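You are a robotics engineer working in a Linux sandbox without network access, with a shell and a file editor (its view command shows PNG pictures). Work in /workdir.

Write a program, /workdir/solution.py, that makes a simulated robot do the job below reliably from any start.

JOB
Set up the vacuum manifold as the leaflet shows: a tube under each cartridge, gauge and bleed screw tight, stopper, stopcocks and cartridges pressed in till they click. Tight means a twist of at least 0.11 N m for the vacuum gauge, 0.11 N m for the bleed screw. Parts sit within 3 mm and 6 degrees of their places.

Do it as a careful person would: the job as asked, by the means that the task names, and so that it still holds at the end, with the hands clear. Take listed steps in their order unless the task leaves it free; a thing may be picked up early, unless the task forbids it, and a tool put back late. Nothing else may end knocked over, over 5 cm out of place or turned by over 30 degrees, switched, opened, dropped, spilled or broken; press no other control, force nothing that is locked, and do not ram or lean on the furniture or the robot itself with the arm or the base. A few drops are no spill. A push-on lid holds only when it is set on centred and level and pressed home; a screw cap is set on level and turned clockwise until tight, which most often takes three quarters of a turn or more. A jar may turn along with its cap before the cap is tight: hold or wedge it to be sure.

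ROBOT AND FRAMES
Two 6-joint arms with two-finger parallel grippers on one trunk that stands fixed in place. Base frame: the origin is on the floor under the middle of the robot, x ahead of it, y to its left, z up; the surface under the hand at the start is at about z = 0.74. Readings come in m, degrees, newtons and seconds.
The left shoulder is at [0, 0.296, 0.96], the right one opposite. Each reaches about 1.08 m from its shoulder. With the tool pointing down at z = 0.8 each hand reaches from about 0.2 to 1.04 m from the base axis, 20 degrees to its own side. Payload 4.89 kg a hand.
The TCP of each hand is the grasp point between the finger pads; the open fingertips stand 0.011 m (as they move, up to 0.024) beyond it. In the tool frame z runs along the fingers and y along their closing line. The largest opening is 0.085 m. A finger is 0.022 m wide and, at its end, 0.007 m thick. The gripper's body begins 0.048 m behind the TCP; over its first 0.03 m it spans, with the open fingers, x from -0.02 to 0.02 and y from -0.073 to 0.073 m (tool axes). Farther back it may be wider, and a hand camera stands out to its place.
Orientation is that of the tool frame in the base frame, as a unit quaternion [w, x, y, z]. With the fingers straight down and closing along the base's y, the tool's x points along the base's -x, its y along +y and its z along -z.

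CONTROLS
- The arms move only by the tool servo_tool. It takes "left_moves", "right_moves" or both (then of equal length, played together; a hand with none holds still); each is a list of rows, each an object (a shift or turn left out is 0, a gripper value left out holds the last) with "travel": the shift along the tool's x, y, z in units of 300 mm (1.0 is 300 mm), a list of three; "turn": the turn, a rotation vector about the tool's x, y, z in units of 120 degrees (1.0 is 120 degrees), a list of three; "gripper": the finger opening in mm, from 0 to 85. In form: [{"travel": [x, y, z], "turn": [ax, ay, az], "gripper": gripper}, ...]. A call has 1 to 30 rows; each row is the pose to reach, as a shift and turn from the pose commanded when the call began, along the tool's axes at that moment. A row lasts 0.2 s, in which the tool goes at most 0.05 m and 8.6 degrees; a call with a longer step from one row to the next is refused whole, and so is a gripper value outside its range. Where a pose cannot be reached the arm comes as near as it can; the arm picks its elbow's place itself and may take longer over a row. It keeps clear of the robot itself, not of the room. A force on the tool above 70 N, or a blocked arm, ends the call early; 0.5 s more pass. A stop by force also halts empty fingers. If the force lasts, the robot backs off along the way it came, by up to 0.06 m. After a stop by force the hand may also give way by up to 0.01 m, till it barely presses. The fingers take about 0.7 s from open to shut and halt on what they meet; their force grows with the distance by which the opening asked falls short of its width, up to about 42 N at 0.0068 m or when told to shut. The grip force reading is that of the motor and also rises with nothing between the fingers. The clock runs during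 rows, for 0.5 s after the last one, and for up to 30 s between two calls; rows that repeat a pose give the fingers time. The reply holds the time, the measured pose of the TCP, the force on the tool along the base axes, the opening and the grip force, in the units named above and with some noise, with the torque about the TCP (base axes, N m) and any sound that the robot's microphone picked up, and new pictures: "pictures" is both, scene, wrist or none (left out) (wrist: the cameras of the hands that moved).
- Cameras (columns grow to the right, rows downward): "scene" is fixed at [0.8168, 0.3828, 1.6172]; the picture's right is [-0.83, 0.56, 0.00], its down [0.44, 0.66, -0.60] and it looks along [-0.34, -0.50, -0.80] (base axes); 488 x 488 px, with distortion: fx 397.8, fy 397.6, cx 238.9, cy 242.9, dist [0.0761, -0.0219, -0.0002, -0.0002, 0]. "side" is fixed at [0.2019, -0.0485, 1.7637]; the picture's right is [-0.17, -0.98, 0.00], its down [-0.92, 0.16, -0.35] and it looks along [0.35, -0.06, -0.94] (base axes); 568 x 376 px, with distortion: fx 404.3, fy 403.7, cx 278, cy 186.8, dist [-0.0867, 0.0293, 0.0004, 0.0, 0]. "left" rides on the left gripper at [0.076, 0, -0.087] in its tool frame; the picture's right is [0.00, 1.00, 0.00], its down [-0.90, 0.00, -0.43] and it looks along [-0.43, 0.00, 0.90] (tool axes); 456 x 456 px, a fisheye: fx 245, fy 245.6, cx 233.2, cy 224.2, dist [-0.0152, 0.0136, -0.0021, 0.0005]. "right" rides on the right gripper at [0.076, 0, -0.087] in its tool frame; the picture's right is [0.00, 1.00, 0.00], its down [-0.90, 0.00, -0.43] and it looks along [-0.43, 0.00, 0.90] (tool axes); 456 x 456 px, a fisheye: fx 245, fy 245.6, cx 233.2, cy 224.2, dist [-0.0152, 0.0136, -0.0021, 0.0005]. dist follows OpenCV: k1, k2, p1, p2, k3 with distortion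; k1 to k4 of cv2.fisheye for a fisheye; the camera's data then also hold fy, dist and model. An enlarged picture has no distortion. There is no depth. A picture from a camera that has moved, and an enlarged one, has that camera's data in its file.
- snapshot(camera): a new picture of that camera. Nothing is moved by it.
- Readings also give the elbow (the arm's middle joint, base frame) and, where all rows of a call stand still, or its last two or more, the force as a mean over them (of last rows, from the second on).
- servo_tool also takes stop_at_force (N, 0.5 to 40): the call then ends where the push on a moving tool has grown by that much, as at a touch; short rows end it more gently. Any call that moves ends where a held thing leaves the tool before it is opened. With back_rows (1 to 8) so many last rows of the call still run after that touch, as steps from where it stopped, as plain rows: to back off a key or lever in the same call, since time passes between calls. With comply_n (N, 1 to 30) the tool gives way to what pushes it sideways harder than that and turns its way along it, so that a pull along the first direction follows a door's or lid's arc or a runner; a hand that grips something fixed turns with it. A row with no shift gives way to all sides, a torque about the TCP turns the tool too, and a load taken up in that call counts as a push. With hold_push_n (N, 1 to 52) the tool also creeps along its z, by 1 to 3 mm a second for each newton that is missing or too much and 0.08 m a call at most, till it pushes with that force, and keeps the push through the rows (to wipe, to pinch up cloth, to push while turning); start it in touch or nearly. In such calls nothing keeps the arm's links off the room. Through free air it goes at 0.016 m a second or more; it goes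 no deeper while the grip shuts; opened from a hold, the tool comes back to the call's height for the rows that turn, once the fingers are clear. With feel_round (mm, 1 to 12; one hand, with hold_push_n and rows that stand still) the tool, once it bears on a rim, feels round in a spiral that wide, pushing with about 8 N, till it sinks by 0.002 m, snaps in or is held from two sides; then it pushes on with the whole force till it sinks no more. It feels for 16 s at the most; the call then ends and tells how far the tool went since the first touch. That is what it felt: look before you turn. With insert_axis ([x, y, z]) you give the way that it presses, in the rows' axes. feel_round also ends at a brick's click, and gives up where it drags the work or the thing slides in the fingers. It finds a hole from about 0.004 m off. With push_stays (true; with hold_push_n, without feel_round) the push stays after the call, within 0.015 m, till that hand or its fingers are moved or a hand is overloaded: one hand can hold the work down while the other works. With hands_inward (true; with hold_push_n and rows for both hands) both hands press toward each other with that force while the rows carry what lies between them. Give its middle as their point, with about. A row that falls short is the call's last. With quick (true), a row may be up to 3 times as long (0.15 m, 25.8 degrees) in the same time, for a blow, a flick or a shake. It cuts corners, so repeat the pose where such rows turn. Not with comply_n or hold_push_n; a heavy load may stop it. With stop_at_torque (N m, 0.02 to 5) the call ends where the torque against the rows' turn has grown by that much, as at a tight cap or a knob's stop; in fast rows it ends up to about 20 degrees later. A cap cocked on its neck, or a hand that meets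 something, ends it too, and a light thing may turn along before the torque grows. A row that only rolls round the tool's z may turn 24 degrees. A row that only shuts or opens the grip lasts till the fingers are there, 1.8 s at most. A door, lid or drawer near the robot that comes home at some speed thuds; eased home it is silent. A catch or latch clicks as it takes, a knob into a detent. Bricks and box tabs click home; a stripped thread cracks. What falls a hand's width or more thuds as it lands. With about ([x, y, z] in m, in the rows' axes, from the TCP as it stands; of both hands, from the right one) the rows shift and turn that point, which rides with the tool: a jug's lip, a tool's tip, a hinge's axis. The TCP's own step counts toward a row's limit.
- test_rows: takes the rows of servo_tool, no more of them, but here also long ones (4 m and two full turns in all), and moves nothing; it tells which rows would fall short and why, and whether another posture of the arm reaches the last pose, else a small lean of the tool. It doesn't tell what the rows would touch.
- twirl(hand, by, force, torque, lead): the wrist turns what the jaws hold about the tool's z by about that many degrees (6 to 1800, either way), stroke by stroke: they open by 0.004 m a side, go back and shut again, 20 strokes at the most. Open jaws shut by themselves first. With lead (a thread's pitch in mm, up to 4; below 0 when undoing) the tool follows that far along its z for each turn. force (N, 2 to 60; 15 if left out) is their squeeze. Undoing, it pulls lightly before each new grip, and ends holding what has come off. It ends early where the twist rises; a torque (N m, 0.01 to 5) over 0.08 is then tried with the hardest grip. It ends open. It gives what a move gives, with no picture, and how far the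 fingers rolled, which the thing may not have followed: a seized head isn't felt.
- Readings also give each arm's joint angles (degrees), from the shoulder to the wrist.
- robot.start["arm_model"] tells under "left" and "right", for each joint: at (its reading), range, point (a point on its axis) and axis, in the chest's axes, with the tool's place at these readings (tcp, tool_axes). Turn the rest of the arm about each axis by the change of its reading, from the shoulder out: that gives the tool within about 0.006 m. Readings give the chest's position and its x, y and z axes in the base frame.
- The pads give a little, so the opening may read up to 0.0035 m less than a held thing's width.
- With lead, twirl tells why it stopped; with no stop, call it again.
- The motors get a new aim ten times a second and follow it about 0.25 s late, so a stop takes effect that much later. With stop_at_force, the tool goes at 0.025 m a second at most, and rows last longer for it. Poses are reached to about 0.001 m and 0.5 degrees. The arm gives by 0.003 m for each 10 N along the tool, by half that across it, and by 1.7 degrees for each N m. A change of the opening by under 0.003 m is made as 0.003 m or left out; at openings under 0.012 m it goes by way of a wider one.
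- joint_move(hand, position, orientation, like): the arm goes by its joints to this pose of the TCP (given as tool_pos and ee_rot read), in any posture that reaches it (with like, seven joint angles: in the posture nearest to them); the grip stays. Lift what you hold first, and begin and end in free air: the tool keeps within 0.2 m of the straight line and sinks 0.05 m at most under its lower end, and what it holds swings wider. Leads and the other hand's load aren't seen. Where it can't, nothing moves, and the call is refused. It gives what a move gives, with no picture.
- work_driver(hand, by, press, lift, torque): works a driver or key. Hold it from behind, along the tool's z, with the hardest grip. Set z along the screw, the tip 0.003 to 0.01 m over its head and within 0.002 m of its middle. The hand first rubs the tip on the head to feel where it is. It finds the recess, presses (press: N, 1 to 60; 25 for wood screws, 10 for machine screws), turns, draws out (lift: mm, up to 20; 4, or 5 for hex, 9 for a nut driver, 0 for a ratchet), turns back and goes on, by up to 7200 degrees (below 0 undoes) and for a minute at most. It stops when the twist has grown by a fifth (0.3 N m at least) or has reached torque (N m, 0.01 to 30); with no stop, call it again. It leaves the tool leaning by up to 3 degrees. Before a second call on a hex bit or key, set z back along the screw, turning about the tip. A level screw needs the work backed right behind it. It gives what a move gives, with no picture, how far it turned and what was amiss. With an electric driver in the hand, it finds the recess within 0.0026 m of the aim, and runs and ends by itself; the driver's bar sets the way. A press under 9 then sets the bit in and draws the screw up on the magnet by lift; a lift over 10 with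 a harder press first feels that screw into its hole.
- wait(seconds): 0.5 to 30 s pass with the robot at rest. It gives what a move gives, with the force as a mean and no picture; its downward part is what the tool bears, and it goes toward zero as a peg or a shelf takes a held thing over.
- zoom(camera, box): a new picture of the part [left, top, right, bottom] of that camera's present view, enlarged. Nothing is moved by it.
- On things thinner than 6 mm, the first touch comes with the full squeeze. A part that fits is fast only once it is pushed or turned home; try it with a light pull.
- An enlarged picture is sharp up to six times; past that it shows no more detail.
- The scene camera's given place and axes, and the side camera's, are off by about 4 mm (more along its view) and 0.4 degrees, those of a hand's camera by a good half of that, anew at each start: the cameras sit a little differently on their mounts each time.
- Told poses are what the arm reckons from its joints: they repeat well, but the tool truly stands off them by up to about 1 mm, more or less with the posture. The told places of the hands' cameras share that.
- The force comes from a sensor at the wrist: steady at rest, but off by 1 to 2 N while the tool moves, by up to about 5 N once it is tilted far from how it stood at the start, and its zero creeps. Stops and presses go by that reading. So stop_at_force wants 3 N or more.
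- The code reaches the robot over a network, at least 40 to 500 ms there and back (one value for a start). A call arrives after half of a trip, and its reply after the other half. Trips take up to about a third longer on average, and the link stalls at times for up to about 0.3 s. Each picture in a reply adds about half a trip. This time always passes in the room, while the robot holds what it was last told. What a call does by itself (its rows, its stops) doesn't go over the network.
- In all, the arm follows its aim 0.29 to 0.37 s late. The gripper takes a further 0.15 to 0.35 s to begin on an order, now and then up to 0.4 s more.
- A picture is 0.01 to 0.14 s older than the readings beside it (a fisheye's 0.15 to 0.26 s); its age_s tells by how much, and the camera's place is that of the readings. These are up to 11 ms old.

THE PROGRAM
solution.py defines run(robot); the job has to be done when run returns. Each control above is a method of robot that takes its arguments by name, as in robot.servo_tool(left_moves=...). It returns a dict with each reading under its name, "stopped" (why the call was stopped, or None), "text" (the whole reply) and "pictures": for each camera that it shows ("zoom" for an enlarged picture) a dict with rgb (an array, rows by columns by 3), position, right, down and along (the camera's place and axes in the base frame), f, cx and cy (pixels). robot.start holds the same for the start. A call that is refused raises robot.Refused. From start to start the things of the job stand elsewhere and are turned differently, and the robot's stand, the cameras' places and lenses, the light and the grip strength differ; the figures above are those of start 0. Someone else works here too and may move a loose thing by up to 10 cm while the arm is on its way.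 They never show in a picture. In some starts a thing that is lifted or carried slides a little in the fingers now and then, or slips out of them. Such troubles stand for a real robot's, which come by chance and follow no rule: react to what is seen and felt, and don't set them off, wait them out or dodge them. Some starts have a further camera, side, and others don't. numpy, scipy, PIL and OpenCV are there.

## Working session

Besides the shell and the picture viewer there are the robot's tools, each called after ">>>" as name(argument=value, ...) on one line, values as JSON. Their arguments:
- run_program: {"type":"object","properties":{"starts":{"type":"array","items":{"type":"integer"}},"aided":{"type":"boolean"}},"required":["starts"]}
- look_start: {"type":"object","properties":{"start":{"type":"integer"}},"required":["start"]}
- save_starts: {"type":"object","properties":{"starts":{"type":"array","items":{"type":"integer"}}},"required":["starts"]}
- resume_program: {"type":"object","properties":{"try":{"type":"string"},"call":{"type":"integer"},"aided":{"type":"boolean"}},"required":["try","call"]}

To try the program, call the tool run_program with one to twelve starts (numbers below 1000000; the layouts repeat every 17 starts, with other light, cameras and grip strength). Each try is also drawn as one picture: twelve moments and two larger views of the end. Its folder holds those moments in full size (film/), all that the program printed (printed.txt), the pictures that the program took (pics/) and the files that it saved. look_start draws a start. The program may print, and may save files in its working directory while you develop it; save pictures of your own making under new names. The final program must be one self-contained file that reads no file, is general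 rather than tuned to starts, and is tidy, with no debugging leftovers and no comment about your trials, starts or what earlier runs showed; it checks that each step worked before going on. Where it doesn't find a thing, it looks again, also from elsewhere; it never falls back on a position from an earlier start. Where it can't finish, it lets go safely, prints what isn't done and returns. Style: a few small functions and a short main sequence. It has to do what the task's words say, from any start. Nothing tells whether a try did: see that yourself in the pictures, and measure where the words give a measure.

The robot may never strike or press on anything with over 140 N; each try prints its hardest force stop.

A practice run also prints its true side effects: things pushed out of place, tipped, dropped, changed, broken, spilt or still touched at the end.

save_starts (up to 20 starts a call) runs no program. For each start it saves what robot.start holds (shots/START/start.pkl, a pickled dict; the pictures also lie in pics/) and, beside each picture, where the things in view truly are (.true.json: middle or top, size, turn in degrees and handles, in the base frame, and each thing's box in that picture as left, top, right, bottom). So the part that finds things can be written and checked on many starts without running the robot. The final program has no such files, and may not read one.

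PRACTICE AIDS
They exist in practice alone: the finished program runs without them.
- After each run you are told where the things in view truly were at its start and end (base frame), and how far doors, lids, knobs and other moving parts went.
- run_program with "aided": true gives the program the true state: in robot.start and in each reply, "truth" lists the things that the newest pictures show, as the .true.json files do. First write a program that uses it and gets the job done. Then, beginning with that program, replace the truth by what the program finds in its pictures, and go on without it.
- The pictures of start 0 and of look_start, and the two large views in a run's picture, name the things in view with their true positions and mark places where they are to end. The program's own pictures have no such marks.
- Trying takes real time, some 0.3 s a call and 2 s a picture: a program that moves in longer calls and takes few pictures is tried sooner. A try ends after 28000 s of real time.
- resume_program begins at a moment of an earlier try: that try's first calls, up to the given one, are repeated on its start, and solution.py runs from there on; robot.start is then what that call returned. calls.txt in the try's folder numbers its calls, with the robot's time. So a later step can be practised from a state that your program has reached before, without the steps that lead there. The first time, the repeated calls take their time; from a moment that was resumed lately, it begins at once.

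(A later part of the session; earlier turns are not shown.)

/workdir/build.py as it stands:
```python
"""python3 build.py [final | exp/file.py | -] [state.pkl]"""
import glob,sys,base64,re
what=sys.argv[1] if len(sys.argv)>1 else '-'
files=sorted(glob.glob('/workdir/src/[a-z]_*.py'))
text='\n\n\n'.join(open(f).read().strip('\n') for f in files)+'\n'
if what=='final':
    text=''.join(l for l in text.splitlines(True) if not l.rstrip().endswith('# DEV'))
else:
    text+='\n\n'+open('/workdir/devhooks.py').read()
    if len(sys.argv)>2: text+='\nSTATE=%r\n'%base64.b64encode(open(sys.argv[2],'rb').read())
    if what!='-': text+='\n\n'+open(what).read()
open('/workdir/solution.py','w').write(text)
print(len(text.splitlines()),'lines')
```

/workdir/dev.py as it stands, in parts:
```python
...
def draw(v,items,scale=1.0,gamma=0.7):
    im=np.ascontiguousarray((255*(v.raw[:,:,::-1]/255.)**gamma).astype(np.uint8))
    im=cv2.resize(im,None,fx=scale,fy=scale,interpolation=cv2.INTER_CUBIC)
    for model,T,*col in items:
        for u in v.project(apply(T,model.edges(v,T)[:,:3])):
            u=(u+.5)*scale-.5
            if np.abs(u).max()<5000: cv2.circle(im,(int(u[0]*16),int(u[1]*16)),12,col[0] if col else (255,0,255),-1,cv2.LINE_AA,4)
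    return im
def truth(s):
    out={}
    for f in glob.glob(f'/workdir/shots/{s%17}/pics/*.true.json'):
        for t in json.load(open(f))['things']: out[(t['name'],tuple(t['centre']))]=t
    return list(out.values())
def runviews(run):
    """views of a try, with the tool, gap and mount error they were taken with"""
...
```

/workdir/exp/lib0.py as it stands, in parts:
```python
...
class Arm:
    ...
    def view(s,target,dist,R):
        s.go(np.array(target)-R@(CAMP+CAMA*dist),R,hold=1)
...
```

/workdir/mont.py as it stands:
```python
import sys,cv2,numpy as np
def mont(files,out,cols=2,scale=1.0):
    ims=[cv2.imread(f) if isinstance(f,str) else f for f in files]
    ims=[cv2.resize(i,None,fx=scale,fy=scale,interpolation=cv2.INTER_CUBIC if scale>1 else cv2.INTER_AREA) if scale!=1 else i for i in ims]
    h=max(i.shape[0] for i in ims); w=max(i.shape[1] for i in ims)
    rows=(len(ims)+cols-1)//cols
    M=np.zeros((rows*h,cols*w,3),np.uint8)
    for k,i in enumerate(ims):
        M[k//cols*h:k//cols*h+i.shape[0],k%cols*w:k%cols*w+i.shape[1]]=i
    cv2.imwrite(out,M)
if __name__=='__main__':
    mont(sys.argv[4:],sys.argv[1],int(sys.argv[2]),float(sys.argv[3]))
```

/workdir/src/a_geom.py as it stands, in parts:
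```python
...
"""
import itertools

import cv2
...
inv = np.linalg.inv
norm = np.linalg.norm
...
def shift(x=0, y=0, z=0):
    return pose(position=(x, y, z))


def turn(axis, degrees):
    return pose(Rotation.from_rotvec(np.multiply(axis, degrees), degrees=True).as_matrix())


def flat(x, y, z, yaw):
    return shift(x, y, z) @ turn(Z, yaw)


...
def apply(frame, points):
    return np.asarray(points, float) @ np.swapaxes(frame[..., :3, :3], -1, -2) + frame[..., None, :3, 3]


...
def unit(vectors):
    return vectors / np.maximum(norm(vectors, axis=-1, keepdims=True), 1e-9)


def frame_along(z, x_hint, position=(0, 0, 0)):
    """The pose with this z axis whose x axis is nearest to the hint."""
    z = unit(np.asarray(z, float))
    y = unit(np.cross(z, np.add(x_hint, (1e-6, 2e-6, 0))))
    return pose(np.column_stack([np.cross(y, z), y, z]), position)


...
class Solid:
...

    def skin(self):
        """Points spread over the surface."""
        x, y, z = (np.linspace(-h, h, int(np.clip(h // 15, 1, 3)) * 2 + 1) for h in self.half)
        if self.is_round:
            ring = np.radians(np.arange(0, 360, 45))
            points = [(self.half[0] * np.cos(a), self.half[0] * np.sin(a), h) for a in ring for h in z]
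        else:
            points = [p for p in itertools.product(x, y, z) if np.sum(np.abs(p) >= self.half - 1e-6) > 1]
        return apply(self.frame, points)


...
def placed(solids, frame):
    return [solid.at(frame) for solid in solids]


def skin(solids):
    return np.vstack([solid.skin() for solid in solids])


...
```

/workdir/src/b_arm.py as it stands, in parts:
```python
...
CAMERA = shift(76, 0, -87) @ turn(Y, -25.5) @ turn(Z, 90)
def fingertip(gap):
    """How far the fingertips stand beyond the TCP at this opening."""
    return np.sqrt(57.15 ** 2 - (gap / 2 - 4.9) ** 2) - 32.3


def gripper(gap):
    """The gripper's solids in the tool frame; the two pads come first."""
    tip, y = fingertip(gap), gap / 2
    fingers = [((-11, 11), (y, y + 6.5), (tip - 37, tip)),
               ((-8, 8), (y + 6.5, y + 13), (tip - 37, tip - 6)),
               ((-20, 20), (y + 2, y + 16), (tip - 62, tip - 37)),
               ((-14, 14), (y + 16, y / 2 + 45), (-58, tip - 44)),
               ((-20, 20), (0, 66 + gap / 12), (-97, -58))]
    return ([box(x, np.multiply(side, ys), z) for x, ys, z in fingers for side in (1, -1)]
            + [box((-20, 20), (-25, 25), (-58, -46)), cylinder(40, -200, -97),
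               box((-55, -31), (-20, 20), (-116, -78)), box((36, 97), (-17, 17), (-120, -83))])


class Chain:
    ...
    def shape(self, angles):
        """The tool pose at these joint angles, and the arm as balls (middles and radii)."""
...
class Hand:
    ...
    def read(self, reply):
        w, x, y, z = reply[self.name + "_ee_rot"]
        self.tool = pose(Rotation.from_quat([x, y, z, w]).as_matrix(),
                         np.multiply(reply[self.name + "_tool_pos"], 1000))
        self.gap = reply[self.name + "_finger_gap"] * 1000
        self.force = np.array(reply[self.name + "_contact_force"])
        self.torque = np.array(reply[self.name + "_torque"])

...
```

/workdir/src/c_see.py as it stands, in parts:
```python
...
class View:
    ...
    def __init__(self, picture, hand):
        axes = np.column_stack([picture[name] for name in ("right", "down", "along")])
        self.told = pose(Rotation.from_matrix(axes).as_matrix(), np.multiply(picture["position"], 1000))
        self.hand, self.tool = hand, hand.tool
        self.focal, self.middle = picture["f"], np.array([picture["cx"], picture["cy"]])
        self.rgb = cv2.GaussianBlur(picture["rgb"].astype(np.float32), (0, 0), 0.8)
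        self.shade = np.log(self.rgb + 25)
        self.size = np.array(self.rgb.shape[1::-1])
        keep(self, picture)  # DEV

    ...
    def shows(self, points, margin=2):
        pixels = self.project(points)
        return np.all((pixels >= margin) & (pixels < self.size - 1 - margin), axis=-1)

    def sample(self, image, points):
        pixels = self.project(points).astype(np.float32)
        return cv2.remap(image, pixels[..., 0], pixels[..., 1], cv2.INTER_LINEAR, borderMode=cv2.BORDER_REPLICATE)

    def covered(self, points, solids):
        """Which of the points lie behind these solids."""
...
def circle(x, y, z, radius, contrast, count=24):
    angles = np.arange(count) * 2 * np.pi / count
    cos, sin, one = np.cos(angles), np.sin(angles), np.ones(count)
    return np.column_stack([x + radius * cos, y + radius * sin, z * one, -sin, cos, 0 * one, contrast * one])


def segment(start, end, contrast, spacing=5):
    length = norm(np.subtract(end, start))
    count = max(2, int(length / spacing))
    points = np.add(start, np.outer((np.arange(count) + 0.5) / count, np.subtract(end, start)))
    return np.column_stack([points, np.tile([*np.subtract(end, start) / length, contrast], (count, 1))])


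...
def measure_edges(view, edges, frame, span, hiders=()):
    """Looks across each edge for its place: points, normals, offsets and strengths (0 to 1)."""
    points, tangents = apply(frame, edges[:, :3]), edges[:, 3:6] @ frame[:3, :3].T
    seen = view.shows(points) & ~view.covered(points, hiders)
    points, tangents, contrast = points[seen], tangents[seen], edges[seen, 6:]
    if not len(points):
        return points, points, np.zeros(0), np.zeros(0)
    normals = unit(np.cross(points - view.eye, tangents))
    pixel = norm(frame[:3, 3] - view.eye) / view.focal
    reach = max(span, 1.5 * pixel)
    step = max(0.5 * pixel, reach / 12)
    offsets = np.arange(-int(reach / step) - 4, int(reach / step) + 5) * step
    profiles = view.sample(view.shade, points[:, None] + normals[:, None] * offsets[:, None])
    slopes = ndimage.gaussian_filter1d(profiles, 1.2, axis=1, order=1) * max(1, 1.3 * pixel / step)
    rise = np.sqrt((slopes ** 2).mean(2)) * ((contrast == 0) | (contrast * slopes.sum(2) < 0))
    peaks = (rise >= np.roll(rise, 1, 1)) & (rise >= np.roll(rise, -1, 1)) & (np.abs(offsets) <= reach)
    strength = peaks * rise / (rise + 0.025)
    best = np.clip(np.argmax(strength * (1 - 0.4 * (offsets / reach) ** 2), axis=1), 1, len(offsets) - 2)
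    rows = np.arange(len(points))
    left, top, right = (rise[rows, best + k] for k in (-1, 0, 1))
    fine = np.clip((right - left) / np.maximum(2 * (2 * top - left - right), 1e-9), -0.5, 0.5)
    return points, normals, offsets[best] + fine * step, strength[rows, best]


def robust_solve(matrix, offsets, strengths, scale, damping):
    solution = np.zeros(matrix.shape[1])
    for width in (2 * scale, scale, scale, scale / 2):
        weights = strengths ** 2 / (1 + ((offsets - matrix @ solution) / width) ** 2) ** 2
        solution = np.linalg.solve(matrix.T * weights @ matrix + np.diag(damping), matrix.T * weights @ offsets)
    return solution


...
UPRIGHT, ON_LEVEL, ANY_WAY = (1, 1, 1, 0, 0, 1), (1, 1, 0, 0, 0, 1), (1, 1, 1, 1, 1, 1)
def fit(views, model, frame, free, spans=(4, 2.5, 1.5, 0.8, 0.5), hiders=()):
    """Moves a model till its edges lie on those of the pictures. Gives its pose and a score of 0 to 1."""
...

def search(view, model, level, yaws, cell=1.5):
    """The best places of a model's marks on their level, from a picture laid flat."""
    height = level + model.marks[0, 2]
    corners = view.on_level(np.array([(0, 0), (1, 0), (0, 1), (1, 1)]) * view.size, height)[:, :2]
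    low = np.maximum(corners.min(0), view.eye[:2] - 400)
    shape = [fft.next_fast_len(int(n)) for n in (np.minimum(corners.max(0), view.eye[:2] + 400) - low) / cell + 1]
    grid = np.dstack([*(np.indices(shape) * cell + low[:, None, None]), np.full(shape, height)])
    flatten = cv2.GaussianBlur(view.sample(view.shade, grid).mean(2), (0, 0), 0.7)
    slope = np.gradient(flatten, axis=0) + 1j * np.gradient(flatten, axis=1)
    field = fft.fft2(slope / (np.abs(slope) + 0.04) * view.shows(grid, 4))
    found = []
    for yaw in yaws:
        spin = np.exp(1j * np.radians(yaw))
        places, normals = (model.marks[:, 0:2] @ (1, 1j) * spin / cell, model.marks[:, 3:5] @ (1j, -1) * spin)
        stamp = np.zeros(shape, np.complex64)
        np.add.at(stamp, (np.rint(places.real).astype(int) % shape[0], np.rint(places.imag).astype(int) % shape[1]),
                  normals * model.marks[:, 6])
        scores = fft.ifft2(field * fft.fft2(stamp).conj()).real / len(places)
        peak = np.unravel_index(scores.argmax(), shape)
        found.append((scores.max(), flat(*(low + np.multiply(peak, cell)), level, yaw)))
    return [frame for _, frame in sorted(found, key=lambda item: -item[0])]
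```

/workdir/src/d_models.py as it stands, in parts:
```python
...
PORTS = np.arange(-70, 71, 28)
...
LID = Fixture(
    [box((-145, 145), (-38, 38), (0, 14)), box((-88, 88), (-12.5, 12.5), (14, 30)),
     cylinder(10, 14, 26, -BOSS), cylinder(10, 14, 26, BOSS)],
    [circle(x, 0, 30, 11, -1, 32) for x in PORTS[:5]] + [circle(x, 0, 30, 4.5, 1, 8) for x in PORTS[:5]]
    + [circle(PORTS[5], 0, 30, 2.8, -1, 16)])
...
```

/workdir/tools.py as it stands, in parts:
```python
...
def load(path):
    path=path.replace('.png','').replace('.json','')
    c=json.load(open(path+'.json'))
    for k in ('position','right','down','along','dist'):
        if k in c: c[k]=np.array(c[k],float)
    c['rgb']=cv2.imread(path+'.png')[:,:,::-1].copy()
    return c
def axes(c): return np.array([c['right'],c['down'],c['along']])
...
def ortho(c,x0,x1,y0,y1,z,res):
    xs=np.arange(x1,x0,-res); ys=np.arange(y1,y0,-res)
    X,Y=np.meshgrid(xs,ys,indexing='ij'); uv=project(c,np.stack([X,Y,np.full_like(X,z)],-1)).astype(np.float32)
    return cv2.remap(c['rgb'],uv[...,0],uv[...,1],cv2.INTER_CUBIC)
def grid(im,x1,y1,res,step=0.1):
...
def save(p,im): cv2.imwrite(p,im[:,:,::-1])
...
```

View /workdir/v/a.png

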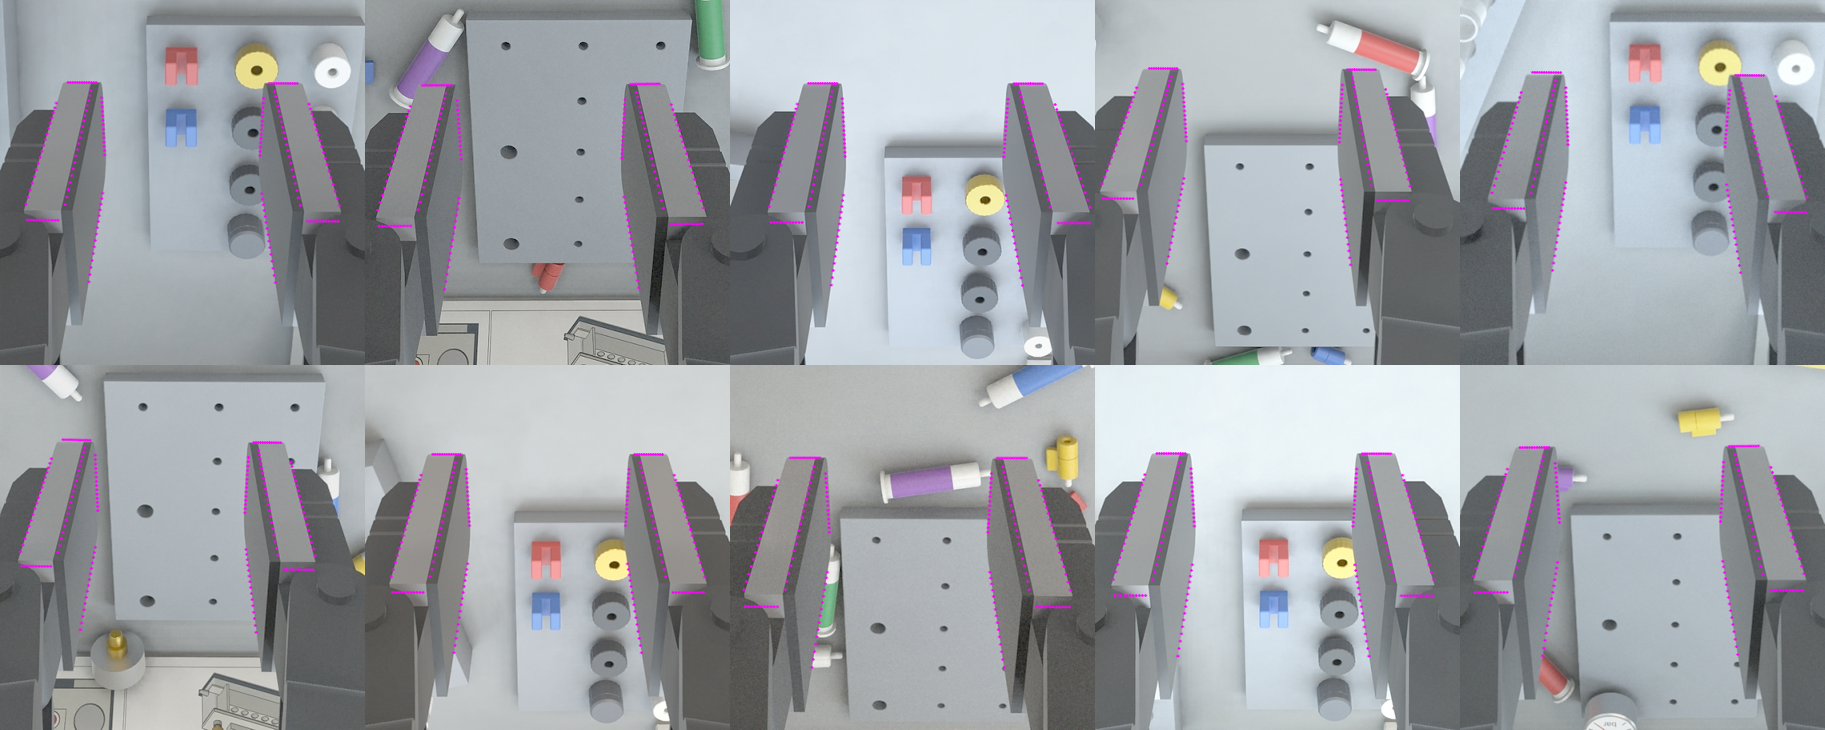

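```bash
cd /workdir && python3 - <<'EOF'
s=open('src/c_see.py').read()
s=s.replace("""    profiles = view.sample(view.shade, points[:, None] + normals[:, None] * offsets[:, None])
""","""    profiles = view.sample(view.rgb, points[:, None] + normals[:, None] * offsets[:, None])
""")
s=s.replace("strength = peaks * rise / (rise + 0.025)","strength = peaks * rise / (rise + 0.025 * (profiles.mean(2) + 25))")
s=s.replace("        self.shade = np.log(self.rgb + 25)\n","")
s=s.replace("cv2.GaussianBlur(view.sample(view.shade, grid).mean(2), (0, 0), 0.7)","cv2.GaussianBlur(np.log(view.sample(view.rgb, grid) + 25).mean(2), (0, 0), 0.7)")
open('src/c_see.py','w').write(s)
EOF
cat > t_dim.py <<'EOF'
from dev import *
def radial(vs,T,c,r,z,contrast=0,span=1.2):
    """apparent radius and height of a circle"""
    A=[];o=[];w=[]
    for v in vs:
        e=circle(c[0],c[1],z,r,contrast,32); p,n,off,st=measure_edges(v,e,T,span)
        if not len(p): continue
        loc=apply(inv(T),p); nl=n@T[:3,:3]; rad=unit(np.column_stack([loc[:,:2]-c,0*loc[:,0]]))
        A.append(np.column_stack([(nl*rad).sum(1),nl]));o.append(off);w.append(st)
    return robust_solve(np.vstack(A),np.concatenate(o),np.concatenate(w),.3,[.01]*4)+(r,c[0],c[1],z)
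def line_pos(vs,T,a,b,span=1.5,contrast=0,hiders=()):
    A=[];o=[];w=[]
    for v in vs:
        p,n,off,st=measure_edges(v,segment(a,b,contrast,1.5),T,span,hiders)
        if len(p): A.append(n@T[:3,:3]);o.append(off);w.append(st)
    A,o,w=np.vstack(A),np.concatenate(o),np.concatenate(w); x=robust_solve(A,o,w,.4,[.05]*3)
    return np.add(a,b)/2+x, np.median(np.abs(o-A@x))
if __name__=='__main__':
  res=pickle.load(open('v/mounts.pkl','rb'))
  for s in (0,7):
    run=f'runs/008_start{s}'; V=runviews(run)
    T={t['name']:t for t in pickle.load(open(run+'/truth.pkl','rb'))}
    lid=flat(*np.multiply(T['manifold lid']['centre'][:2],1000),740,T['manifold lid']['yaw'])
    vs=V[13:20]
    for v in vs: v.hand.mount_error=res[s,'right']
    lid,sc=fit(vs,LID,lid,UPRIGHT)
    for x in PORTS[[0,2,4]]: print('ring',radial(vs,lid,(x,0),11,30,-1),radial(vs,lid,(x,0),4.5,30,1),radial(vs,lid,(x,0),2.8,30,-1))
    print('port6',radial(vs,lid,(70,0),2.8,30,-1))
    for x in (-119,119): print('boss',radial(vs,lid,(x,0),10,26,0,1.5),radial(vs,lid,(x,0),5.5,26,0,1.5))
    for y in (-38,38): print('side',*line_pos(vs,lid,(-100,y,14),(100,y,14),2))
    for y in (-12.5,12.5): print('bar',*line_pos(vs,lid,(-80,y,30),(80,y,30),1))
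    for x in (-88,88): print('barend',*line_pos(vs,lid,(x,-11,30),(x,11,30),2))
EOF
python3 t_cal.py | grep -v told; python3 t_dim.py
```

```text
0 left lid-truth [-1.    1.87  0.51] -0.17 mount [-0.13  0.06 -0.91] [-0.12  0.01 -0.38] res [0.14 0.2  0.15 0.14 0.13 0.18 0.15]
0 right lid-truth [ 0.5  -0.3  -0.28] -0.59 mount [0.42 0.64 2.57] [0.17 0.23 0.23] res [0.1  0.13 0.12 0.12 0.19 0.11 0.11]
3 left lid-truth [ 0.47 -1.2   1.4 ] 0.49 mount [-2.45  0.28 -0.47] [ 0.03  0.07 -0.22] res [0.14 0.15 0.15 0.14 0.15 0.14 0.2 ]
3 right lid-truth [ 0.48  1.01 -0.57] 0.49 mount [ 2.52  2.2  -2.22] [-0.22  0.19 -0.41] res [0.14 0.16 0.16 0.17 0.12 0.19 0.27]
4 left lid-truth [-0.74 -0.43  0.69] 0.78 mount [-0.66  0.31 -2.16] [-0.47 -0.02 -0.72] res [0.2  0.22 0.2  0.21 0.18 0.2  0.19]
4 right lid-truth [ 1.12  0.75 -0.84] 0.83 mount [ 1.93  1.75 -6.31] [ 0.25  0.17 -0.91] res [0.14 0.15 0.15 0.16 0.17 0.13 0.18]
7 left lid-truth [-1.08  0.06  0.68] 0.49 mount [ 0.67 -1.18 -1.78] [-0.11 -0.13 -0.1 ] res [0.18 0.15 0.15 0.14 0.13 0.14 0.15]
7 right lid-truth [ 0.05  0.72 -0.81] 0.26 mount [ 0.62 -1.79  2.77] [-0.19 -0.06 -0.19] res [0.14 0.16 0.16 0.16 0.13 0.16 0.16]
12 left lid-truth [-1.16  0.92  0.99] -0.21 mount [ 0.04 -1.58 -0.26] [-0.38  0.24 -0.14] res [0.14 0.16 0.15 0.14 0.12 0.13 0.15]
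12 right lid-truth [-0.69 -0.95 -1.71] -0.71 mount [0.45 0.43 2.83] [-0.15 -0.06  0.34] res [0.18 0.18 0.18 0.17 0.15 0.16 0.16]
ring [ 10.9  -70.11  -0.02  30.07] [  4.32 -70.1    0.01  30.11] [  2.29 -70.1    0.03  29.06]
ring [ 10.91 -14.01   0.01  29.99] [  4.3  -14.04   0.02  29.95] [  2.3  -14.08   0.02  28.92]
ring [10.91 42.09  0.02 29.93] [ 4.3  42.05  0.05 29.85] [ 2.33 42.02  0.04 28.72]
port6 [ 2.35 70.02  0.03 28.72]
boss [   9.91 -119.67    0.07   25.32] [   5.43 -118.53    0.22   25.86]
boss [  9.96 119.08  -0.18  26.48] [  6.04 119.05   0.01  25.78]
side [ -0.   -37.81  12.89] 0.07504639704752618
side [ 0.   38.09 12.82] 0.055909063596212005
bar [ -0.   -12.78  29.53] 0.05485020045344489
bar [ 0.   12.97 29.56] 0.07817193821238927
barend [-87.98   0.    29.65] 0.06437028727062191
barend [87.81  0.   29.38] 0.04942667024408595
ring [ 10.84 -70.15  -0.01  30.11] [  4.36 -70.17   0.04  30.04] [  2.21 -70.18   0.06  28.98]
ring [ 10.85 -14.05   0.01  30.04] [  4.34 -14.08   0.04  29.9 ] [  2.2  -14.12   0.08  28.93]
ring [10.87 42.12  0.02 29.98] [ 4.35 42.05  0.05 29.92] [ 2.25 42.01  0.07 28.83]
port6 [ 2.27 70.08  0.08 28.71]
boss [   9.94 -119.33    0.     25.68] [   5.3  -118.51    0.23   25.92]
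boss [ 10.02 119.27  -0.13  25.62] [  5.52 118.67   0.04  25.77]
side [  0.   -37.93  13.18] 0.09777515321349305
side [-0.   38.04 13.15] 0.07441509454628803
bar [  0.   -12.89  29.46] 0.10045949305230792
bar [-0.   13.   29.47] 0.09911966677945835
barend [-87.82  -0.    30.2 ] 0.09040478870974447
barend [87.91  0.   29.51] 0.0656170342309057
```

```bash
cd /workdir && cat > t_pad2.py <<'EOF'
from dev import *
res=pickle.load(open('v/mounts.pkl','rb'))
def groups(gap,p):
    inner,outer,tipd=p; tip=fingertip(gap); G=[]
    for side in (1,-1):
        y=side*gap/2
        G+=[segment((11,y+side*inner,tip-35),(11,y+side*inner,tip-4),-side,1.5),
            segment((11,y+side*outer,tip-35),(11,y+side*outer,tip-8),side,1.5),
            segment((10.4,y+side*.5,tip-tipd),(10.4,y+side*6,tip-tipd),side,.4),
            segment((-11,y,tip-28),(-11,y,tip-5),side,1.5),
            segment((-7,y,tip),(7,y,tip),side,1)]
    return G
S=[]
for s in (0,3,4,7,12):
    V=runviews(f'runs/008_start{s}')
    for i in (2,12):
        v=V[i]; v.hand.mount_error=res[s,v.hand.name]; S.append(v)
class M:
    def __init__(s,G): s.G=G
    def edges(s,v,T): return np.vstack(s.G)
for p in ([1.5,6.6,1],[1.7,6.8,1],[1.9,7,1]):
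    D=[];O=[];ims=[];SC=[]
    for v in S:
        G=groups(v.gap,p); T,sc=fit([v],M(G),v.tool,(1,1,1,0,0,0),(3,2,1.2,.8,.5,.4,.3,.3))
        D.append((inv(v.tool)@T)[:3,3]); o=[]; SC.append(sc)
        for g in G:
            pt,n,off,st=measure_edges(v,g,T,.4); o.append(np.median(off))
        O.append(o); ims.append(draw(v,[(M(G),T)],0.8,0.5))
    D=np.array(D);O=np.array(O)
    print(p,np.array(SC))
    print(D.T); print('mean',D.mean(0),'sd',D.std(0));print(O.mean(0)); print(O.std(0))
EOF
python3 t_pad2.py
```

```text
[1.5, 6.6, 1] [0.82 0.77 0.83 0.78 0.69 0.71 0.81 0.81 0.83 0.77]
[[ 1.14 -0.49  0.08  0.18  2.37 -0.39  1.23  0.73  1.17  1.16]
 [ 1.27 -0.43 -1.17  1.3  -0.13  0.9   0.53  0.19  1.52 -0.41]
 [-3.5  -0.55 -3.38 -1.39 -3.84 -1.22 -3.09 -2.27 -3.62 -2.21]]
mean [ 0.72  0.36 -2.51] sd [0.83 0.85 1.1 ]
[ 0.04 -0.02  0.    0.07 -0.2  -0.08  0.01 -0.07  0.05  0.2 ]
[0.03 0.02 0.04 0.13 0.07 0.04 0.03 0.16 0.1  0.05]
[1.7, 6.8, 1] [0.85 0.79 0.82 0.81 0.68 0.68 0.87 0.83 0.85 0.78]
[[ 0.51 -1.08 -0.51 -0.48  1.75 -1.01  0.61  0.1   0.53  0.55]
 [ 1.27 -0.42 -1.18  1.28 -0.13  0.88  0.52  0.22  1.49 -0.39]
 [-2.46  0.45 -2.44 -0.25 -2.8  -0.2  -2.08 -1.25 -2.59 -1.19]]
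mean [ 0.1   0.35 -1.48] sd [0.83 0.84 1.11]
[ 0.01 -0.01  0.    0.08 -0.06 -0.04  0.01 -0.08 -0.05  0.07]
[0.02 0.01 0.04 0.24 0.07 0.03 0.02 0.18 0.11 0.05]
[1.9, 7, 1] [0.82 0.77 0.8  0.76 0.69 0.68 0.84 0.76 0.78 0.74]
[[-0.11 -1.68 -1.09 -1.09  1.13 -1.68 -0.03 -0.53 -0.09 -0.06]
 [ 1.26 -0.4  -1.18  1.24 -0.13  0.86  0.51  0.22  1.48 -0.39]
 [-1.46  1.4  -1.67  0.68 -2.57 -0.1  -1.08 -0.31 -1.66 -0.22]]
mean [-0.52  0.35 -0.7 ] sd [0.83 0.83 1.15]
[-0.02  0.   -0.13 -0.1   0.05  0.01  0.   -0.02 -0.15 -0.03]
[0.01 0.02 0.2  0.36 0.06 0.02 0.02 0.06 0.12 0.08]
```

```bash
cd /workdir && cat > t_pad3.py <<'EOF'
from dev import *
res=pickle.load(open('v/mounts.pkl','rb'))
def groups(gap,p):
    inner,outer,tipd=p; tip=fingertip(gap); G=[]
    for side in (1,-1):
        y=side*gap/2
        G+=[segment((11,y+side*inner,tip-36),(11,y+side*inner,tip-4),-side,1),
            segment((11,y+side*outer,tip-36),(11,y+side*outer,tip-4),side,1),
            segment((10.4,y+side*.5,tip-tipd),(10.4,y+side*6,tip-tipd),side,.4),
            segment((-11,y,tip-28),(-11,y,tip-5),side,1),
            segment((-7,y,tip),(7,y,tip),side,1)]
    return G
class M:
    def __init__(s,G): s.G=G
    def edges(s,v,T): return np.vstack(s.G)
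for idx in ((2,),(0,1)):
  D=[]
  for s in (0,3,4,7,12):
    V=runviews(f'runs/008_start{s}')
    for o in (0,10):
        vs=[V[i+o] for i in idx]; v=vs[0]
        for u in vs: u.hand.mount_error=res[s,v.hand.name]
        G=groups(v.gap,[1.75,6.85,1]); T,sc=fit(vs,M(G),v.tool,(1,1,1,0,0,0),(3,2,1.2,.8,.5,.4))
        T,sc2=fit(vs,M(G),T,ANY_WAY,(.8,.5,.4,.3,.3,.3,.3,.3))
        d=inv(v.tool)@T; r=Rotation.from_matrix(d[:3,:3]).as_rotvec(degrees=True)
        m=CAMERA[:3,:3]@Rotation.from_matrix(res[s,v.hand.name][:3,:3]).as_rotvec(degrees=True)
        D.append([*d[:3,3],*r,*m,sc,sc2])
  D=np.array(D); print(D); print(D.mean(0)); print(D.std(0))
EOF
python3 t_pad3.py
```

```text
[[ 0.37  1.27 -2.11 -0.03 -0.23 -0.06  0.16 -0.12 -0.35  0.83  0.83]
 [-1.2  -0.42  0.7   0.04  0.04  0.23 -0.31  0.17  0.1   0.79  0.79]
 [-0.62 -1.16 -2.33 -0.11 -0.07 -0.49  0.03  0.03 -0.22  0.8   0.84]
 [-0.55  1.29 -0.15 -0.15 -0.13 -0.55  0.   -0.22 -0.45  0.78  0.83]
 [ 1.67 -0.09 -2.86 -0.06 -0.45 -0.76  0.32 -0.47 -0.64  0.68  0.8 ]
 [-1.12  0.96 -0.62  0.03  0.24 -1.    0.24  0.25 -0.89  0.68  0.8 ]
 [ 0.44  0.54 -1.75  0.19 -0.11  0.    0.16 -0.11 -0.03  0.84  0.84]
 [-0.04  0.2  -0.98  0.04 -0.17  0.21  0.13 -0.19 -0.14  0.81  0.81]
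 [ 0.39  1.51 -2.36 -0.04 -0.06 -0.27 -0.16 -0.38 -0.23  0.82  0.83]
 [ 0.42 -0.39 -0.87  0.02 -0.21  0.08 -0.09 -0.15  0.33  0.76  0.77]]
[-0.02  0.37 -1.33 -0.01 -0.12 -0.26  0.05 -0.12 -0.25  0.78  0.81]
[0.83 0.84 1.08 0.09 0.17 0.4  0.18 0.21 0.34 0.05 0.02]
[[ 0.98  1.27 -1.34 -0.02 -0.03 -0.12  0.16 -0.12 -0.35  0.76  0.76]
 [-0.28 -0.43  1.23 -0.09  0.19  0.18 -0.31  0.17  0.1   0.75  0.75]
 [-0.46 -1.14 -0.7  -0.12  0.2  -0.47  0.03  0.03 -0.22  0.77  0.78]
 [-0.08  1.52  0.42 -0.26  0.13 -0.13  0.   -0.22 -0.45  0.76  0.75]
 [ 2.01  0.02 -1.43 -0.05 -0.26 -0.8   0.32 -0.47 -0.64  0.73  0.76]
 [-1.2   0.94  1.43 -0.01  0.23 -0.91  0.24  0.25 -0.89  0.71  0.75]
 [ 0.92  0.56 -2.01  0.19  0.1   0.04  0.16 -0.11 -0.03  0.78  0.77]
 [ 0.13  0.28  0.57 -0.01 -0.08  0.22  0.13 -0.19 -0.14  0.76  0.77]
 [ 0.55  1.5  -2.2  -0.05  0.06 -0.03 -0.16 -0.38 -0.23  0.77  0.77]
 [ 0.56 -0.42 -0.42  0.   -0.07  0.21 -0.09 -0.15  0.33  0.75  0.76]]
[ 0.31  0.41 -0.44 -0.04  0.05 -0.18  0.05 -0.12 -0.25  0.75  0.76]
[0.85 0.86 1.24 0.11 0.15 0.39 0.18 0.21 0.34 0.02 0.01]
```

```bash
cd /workdir
python3 - <<'EOF'
s=open('src/b_arm.py').read()
s=s.replace("return np.sqrt(57.15 ** 2 - (gap / 2 - 4.9) ** 2) - 32.3","return np.sqrt(57.15 ** 2 - (gap / 2 - 5.5) ** 2) - 32.9")
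s=s.replace("""    fingers = [((-11, 11), (y, y + 6.5), (tip - 37, tip)),
               ((-8, 8), (y + 6.5, y + 13), (tip - 37, tip - 6)),
               ((-20, 20), (y + 2, y + 16), (tip - 62, tip - 37)),""","""    fingers = [((-11, 11), (y, y + 6.8), (tip - 37, tip)),
               ((-8, 8), (y + 6.8, y + 13), (tip - 37, tip - 6)),
               ((-20, 20), (y + 4, y + 16), (tip - 62, tip - 37)),""")
s=s.replace('''def gripper(gap):''','''@functools.cache
def gripper(gap):''')
open('src/b_arm.py','w').write(s)
s=open('src/a_geom.py').read()
s=s.replace("import itertools\n","import functools\nimport itertools\nfrom collections import namedtuple\n")
s=s.replace('''    def skin(self):
        """Points spread over the surface."""
        x, y, z = (np.linspace(-h, h, int(np.clip(h // 15, 1, 3)) * 2 + 1) for h in self.half)
        if self.is_round:
            ring = np.radians(np.arange(0, 360, 45))
            points = [(self.half[0] * np.cos(a), self.half[0] * np.sin(a), h) for a in ring for h in z]
        else:
            points = [p for p in itertools.product(x, y, z) if np.sum(np.abs(p) >= self.half - 1e-6) > 1]
        return apply(self.frame, points)
''','''
@functools.cache
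def surface(half, is_round):
    """Points spread over a cylinder's side or along a box's edges."""
    x, y, z = (np.linspace(-h, h, int(np.clip(h // 8, 1, 4)) * 2 + 1) for h in half)
    if is_round:
        ring = np.radians(np.arange(0, 360, 30))
        return np.array([(half[0] * np.cos(a), half[0] * np.sin(a), h) for a in ring for h in z])
    return np.array([p for p in itertools.product(x, y, z) if np.isclose(np.abs(p), half).sum() > 1])
''')
s=s.replace("return np.vstack([solid.skin() for solid in solids])","return np.vstack([apply(solid.frame, surface(tuple(solid.half), solid.is_round)) for solid in solids])")
s=s.replace('''def frame_along(''','''def tilt_of(frame):
    return np.degrees(np.arccos(np.clip(frame[2, 2], -1, 1)))


def apart(a, b):
    return norm(a[:3, 3] - b[:3, 3])


def frame_along(''')
open('src/a_geom.py','w').write(s)

s=open('src/c_see.py').read()
a=s.index("def robust_solve"); b=s.index("def search(")
s=s[:a]+'''def robust_solve(matrix, offsets, strengths, scale, stiffness, pull=0):
    solution = np.zeros(matrix.shape[1])
    for width in (2 * scale, scale, scale, scale / 2):
        weighted = matrix.T * (strengths / (1 + ((offsets - matrix @ solution) / width) ** 2)) ** 2
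        solution = np.linalg.solve(weighted @ matrix + np.diag(stiffness), weighted @ offsets + pull)
    return solution


def motion_rows(frame, points, normals):
    """How far each edge moves for a small shift (mm) and turn (degrees) of the frame in its own axes."""
    arms, normals = apply(inv(frame), points), normals @ frame[:3, :3]
    return np.column_stack([normals, np.radians(np.cross(arms, normals))])


def nudged(frame, step):
    return frame @ shift(*step[:3]) @ turn(step[3:], 1)


# How far a pose may be off, in mm along and degrees about its own axes.
UPRIGHT, ON_LEVEL, ANY_WAY = (9, 9, 5, 0, 0, 20), (9, 9, 0, 0, 0, 20), (9, 9, 9, 20, 20, 30)


def fit(views, model, frame, slack, spans=(4, 2.5, 1.5, 0.8, 0.5), hiders=()):
    """Moves a model till its edges lie on those of the pictures. Gives its pose and a score of 0 to 1."""
    stiffness, moved = (0.4 / np.maximum(slack, 1e-4)) ** 2, np.zeros(6)
    for span in spans:
        found = [measure_edges(view, model.edges(view, frame), frame, span, hiders) for view in views]
        points, normals, offsets, strengths = (np.concatenate(column) for column in zip(*found))
        if len(points) < 12:
            return frame, 0
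        matrix = motion_rows(frame, points, normals)
        step = robust_solve(matrix, offsets, strengths, max(span / 2, 0.3), stiffness, -stiffness * moved)
        frame, moved = nudged(frame, step), moved + step
    pixel = max(norm(frame[:3, 3] - view.eye) / view.focal for view in views)
    return frame, np.mean(strengths / (1 + ((offsets - matrix @ step) / max(0.3, 0.8 * pixel)) ** 4))


'''+s[b:]
s=s.replace("    seen = view.shows(points) & ~view.covered(points, hiders)\n","    seen = view.shows(points)\n    seen[seen] = ~view.covered(points[seen], [*hiders, *view.hand_solids])\n")
s=s.replace("        self.hand, self.tool = hand, hand.tool\n","        self.hand, self.tool = hand, hand.tool\n        self.hand_solids = placed(gripper(hand.gap), hand.tool)[:10]\n")
open('src/c_see.py','w').write(s)
EOF
sed -n 1,50p src/c_see.py | head -5; python3 - <<'EOF'
import sys; sys.path.insert(0,'/workdir')
from dev import *
# the second leaflet and the other kit in layout 0
import tools
c=tools.load('/workdir/start0/pics/000_left')
print(type(c))
EOF
sed -n 1,60p tools.py
```

```text
# ---------------------------------------------------------------- pictures and edge fitting

class View:
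    """An enlarged picture with the true place of its camera."""

<class 'dict'>
import numpy as np, cv2, json, glob, pickle
from mont import mont
def load(path):
    path=path.replace('.png','').replace('.json','')
    c=json.load(open(path+'.json'))
    for k in ('position','right','down','along','dist'):
        if k in c: c[k]=np.array(c[k],float)
    c['rgb']=cv2.imread(path+'.png')[:,:,::-1].copy()
    return c
def axes(c): return np.array([c['right'],c['down'],c['along']])
def project(c,P):
    v=(np.asarray(P,float)-c['position'])@axes(c).T
    x,y,z=v[...,0],v[...,1],v[...,2]
    m=c.get('model')
    if m=='fisheye':
        r=np.hypot(x,y); t=np.arctan2(r,z); k=c['dist']; t2=t*t
        s=t*(1+t2*(k[0]+t2*(k[1]+t2*(k[2]+t2*k[3]))))/np.maximum(r,1e-9); a,b=x*s,y*s
    else:
        z=np.maximum(z,1e-4); a,b=x/z,y/z
        if m=='radial':
            k=c['dist']; r2=np.minimum(a*a+b*b,1.5); s=1+k[0]*r2+k[1]*r2*r2+k[4]*r2**3
            a,b=a*s+2*k[2]*a*b+k[3]*(r2+2*a*a),b*s+k[2]*(r2+2*b*b)+2*k[3]*a*b
    return np.stack([c['cx']+c['f']*a,c['cy']+c.get('fy',c['f'])*b],-1)
def ray(c,uv):
    uv=np.asarray(uv,float).reshape(-1,1,2); K=np.array([[c['f'],0,c['cx']],[0,c.get('fy',c['f']),c['cy']],[0,0,1]])
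    m=c.get('model')
    if m=='fisheye': n=cv2.fisheye.undistortPoints(uv,K,c['dist'])
    else: n=cv2.undistortPoints(uv,K,c['dist'] if m else None)
    d=np.c_[n.reshape(-1,2),np.ones(len(n))]@axes(c); return d/np.linalg.norm(d,axis=1,keepdims=True)
def onz(c,uv,z):
    d=ray(c,uv); return c['position']+d*((z-c['position'][2])/d[:,2])[:,None]
def tri(obs):
    A=np.zeros((3,3)); b=np.zeros(3)
    for c,uv in obs:
        d=ray(c,uv)[0]; M=np.eye(3)-np.outer(d,d); A+=M; b+=M@c['position']
    return np.linalg.solve(A,b)
def ortho(c,x0,x1,y0,y1,z,res):
    xs=np.arange(x1,x0,-res); ys=np.arange(y1,y0,-res)
    X,Y=np.meshgrid(xs,ys,indexing='ij'); uv=project(c,np.stack([X,Y,np.full_like(X,z)],-1)).astype(np.float32)
    return cv2.remap(c['rgb'],uv[...,0],uv[...,1],cv2.INTER_CUBIC)
def grid(im,x1,y1,res,step=0.1):
    im=np.ascontiguousarray(im)
    for x in np.arange(-1,1.5,step):
        r=int(round((x1-x)/res))
        if 0<=r<im.shape[0]: cv2.line(im,(0,r),(12,r),(255,255,0),1); cv2.putText(im,'%.2f'%x,(14,r+4),0,0.35,(255,255,0),1)
    for y in np.arange(-1,1.5,step):
        r=int(round((y1-y)/res))
        if 0<=r<im.shape[1]: cv2.line(im,(r,0),(r,12),(255,255,0),1); cv2.putText(im,'%.2f'%y,(r-14,24),0,0.35,(255,255,0),1)
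    return im
def save(p,im): cv2.imwrite(p,im[:,:,::-1])
def truth(s):
    out={}
    for f in glob.glob(f'shots/{s}/pics/*.true.json'):
        for t in json.load(open(f))['things']: out[(t['name'],tuple(t['centre']))]=t
    return list(out.values())
```

```bash
cd /workdir && python3 - <<'EOF'
import tools,numpy as np,cv2
ims=[]
for p in ('shots/0/pics/000_left','shots/0/pics/000_side'):
    c=tools.load(p); im=tools.ortho(c,0.2,1.1,-0.1,0.9,0.74,0.0015); ims.append(tools.grid(im,1.1,0.9,0.0015))
tools.save('v/a.png',np.hstack(ims))
EOF
```

```text
(no output)
```

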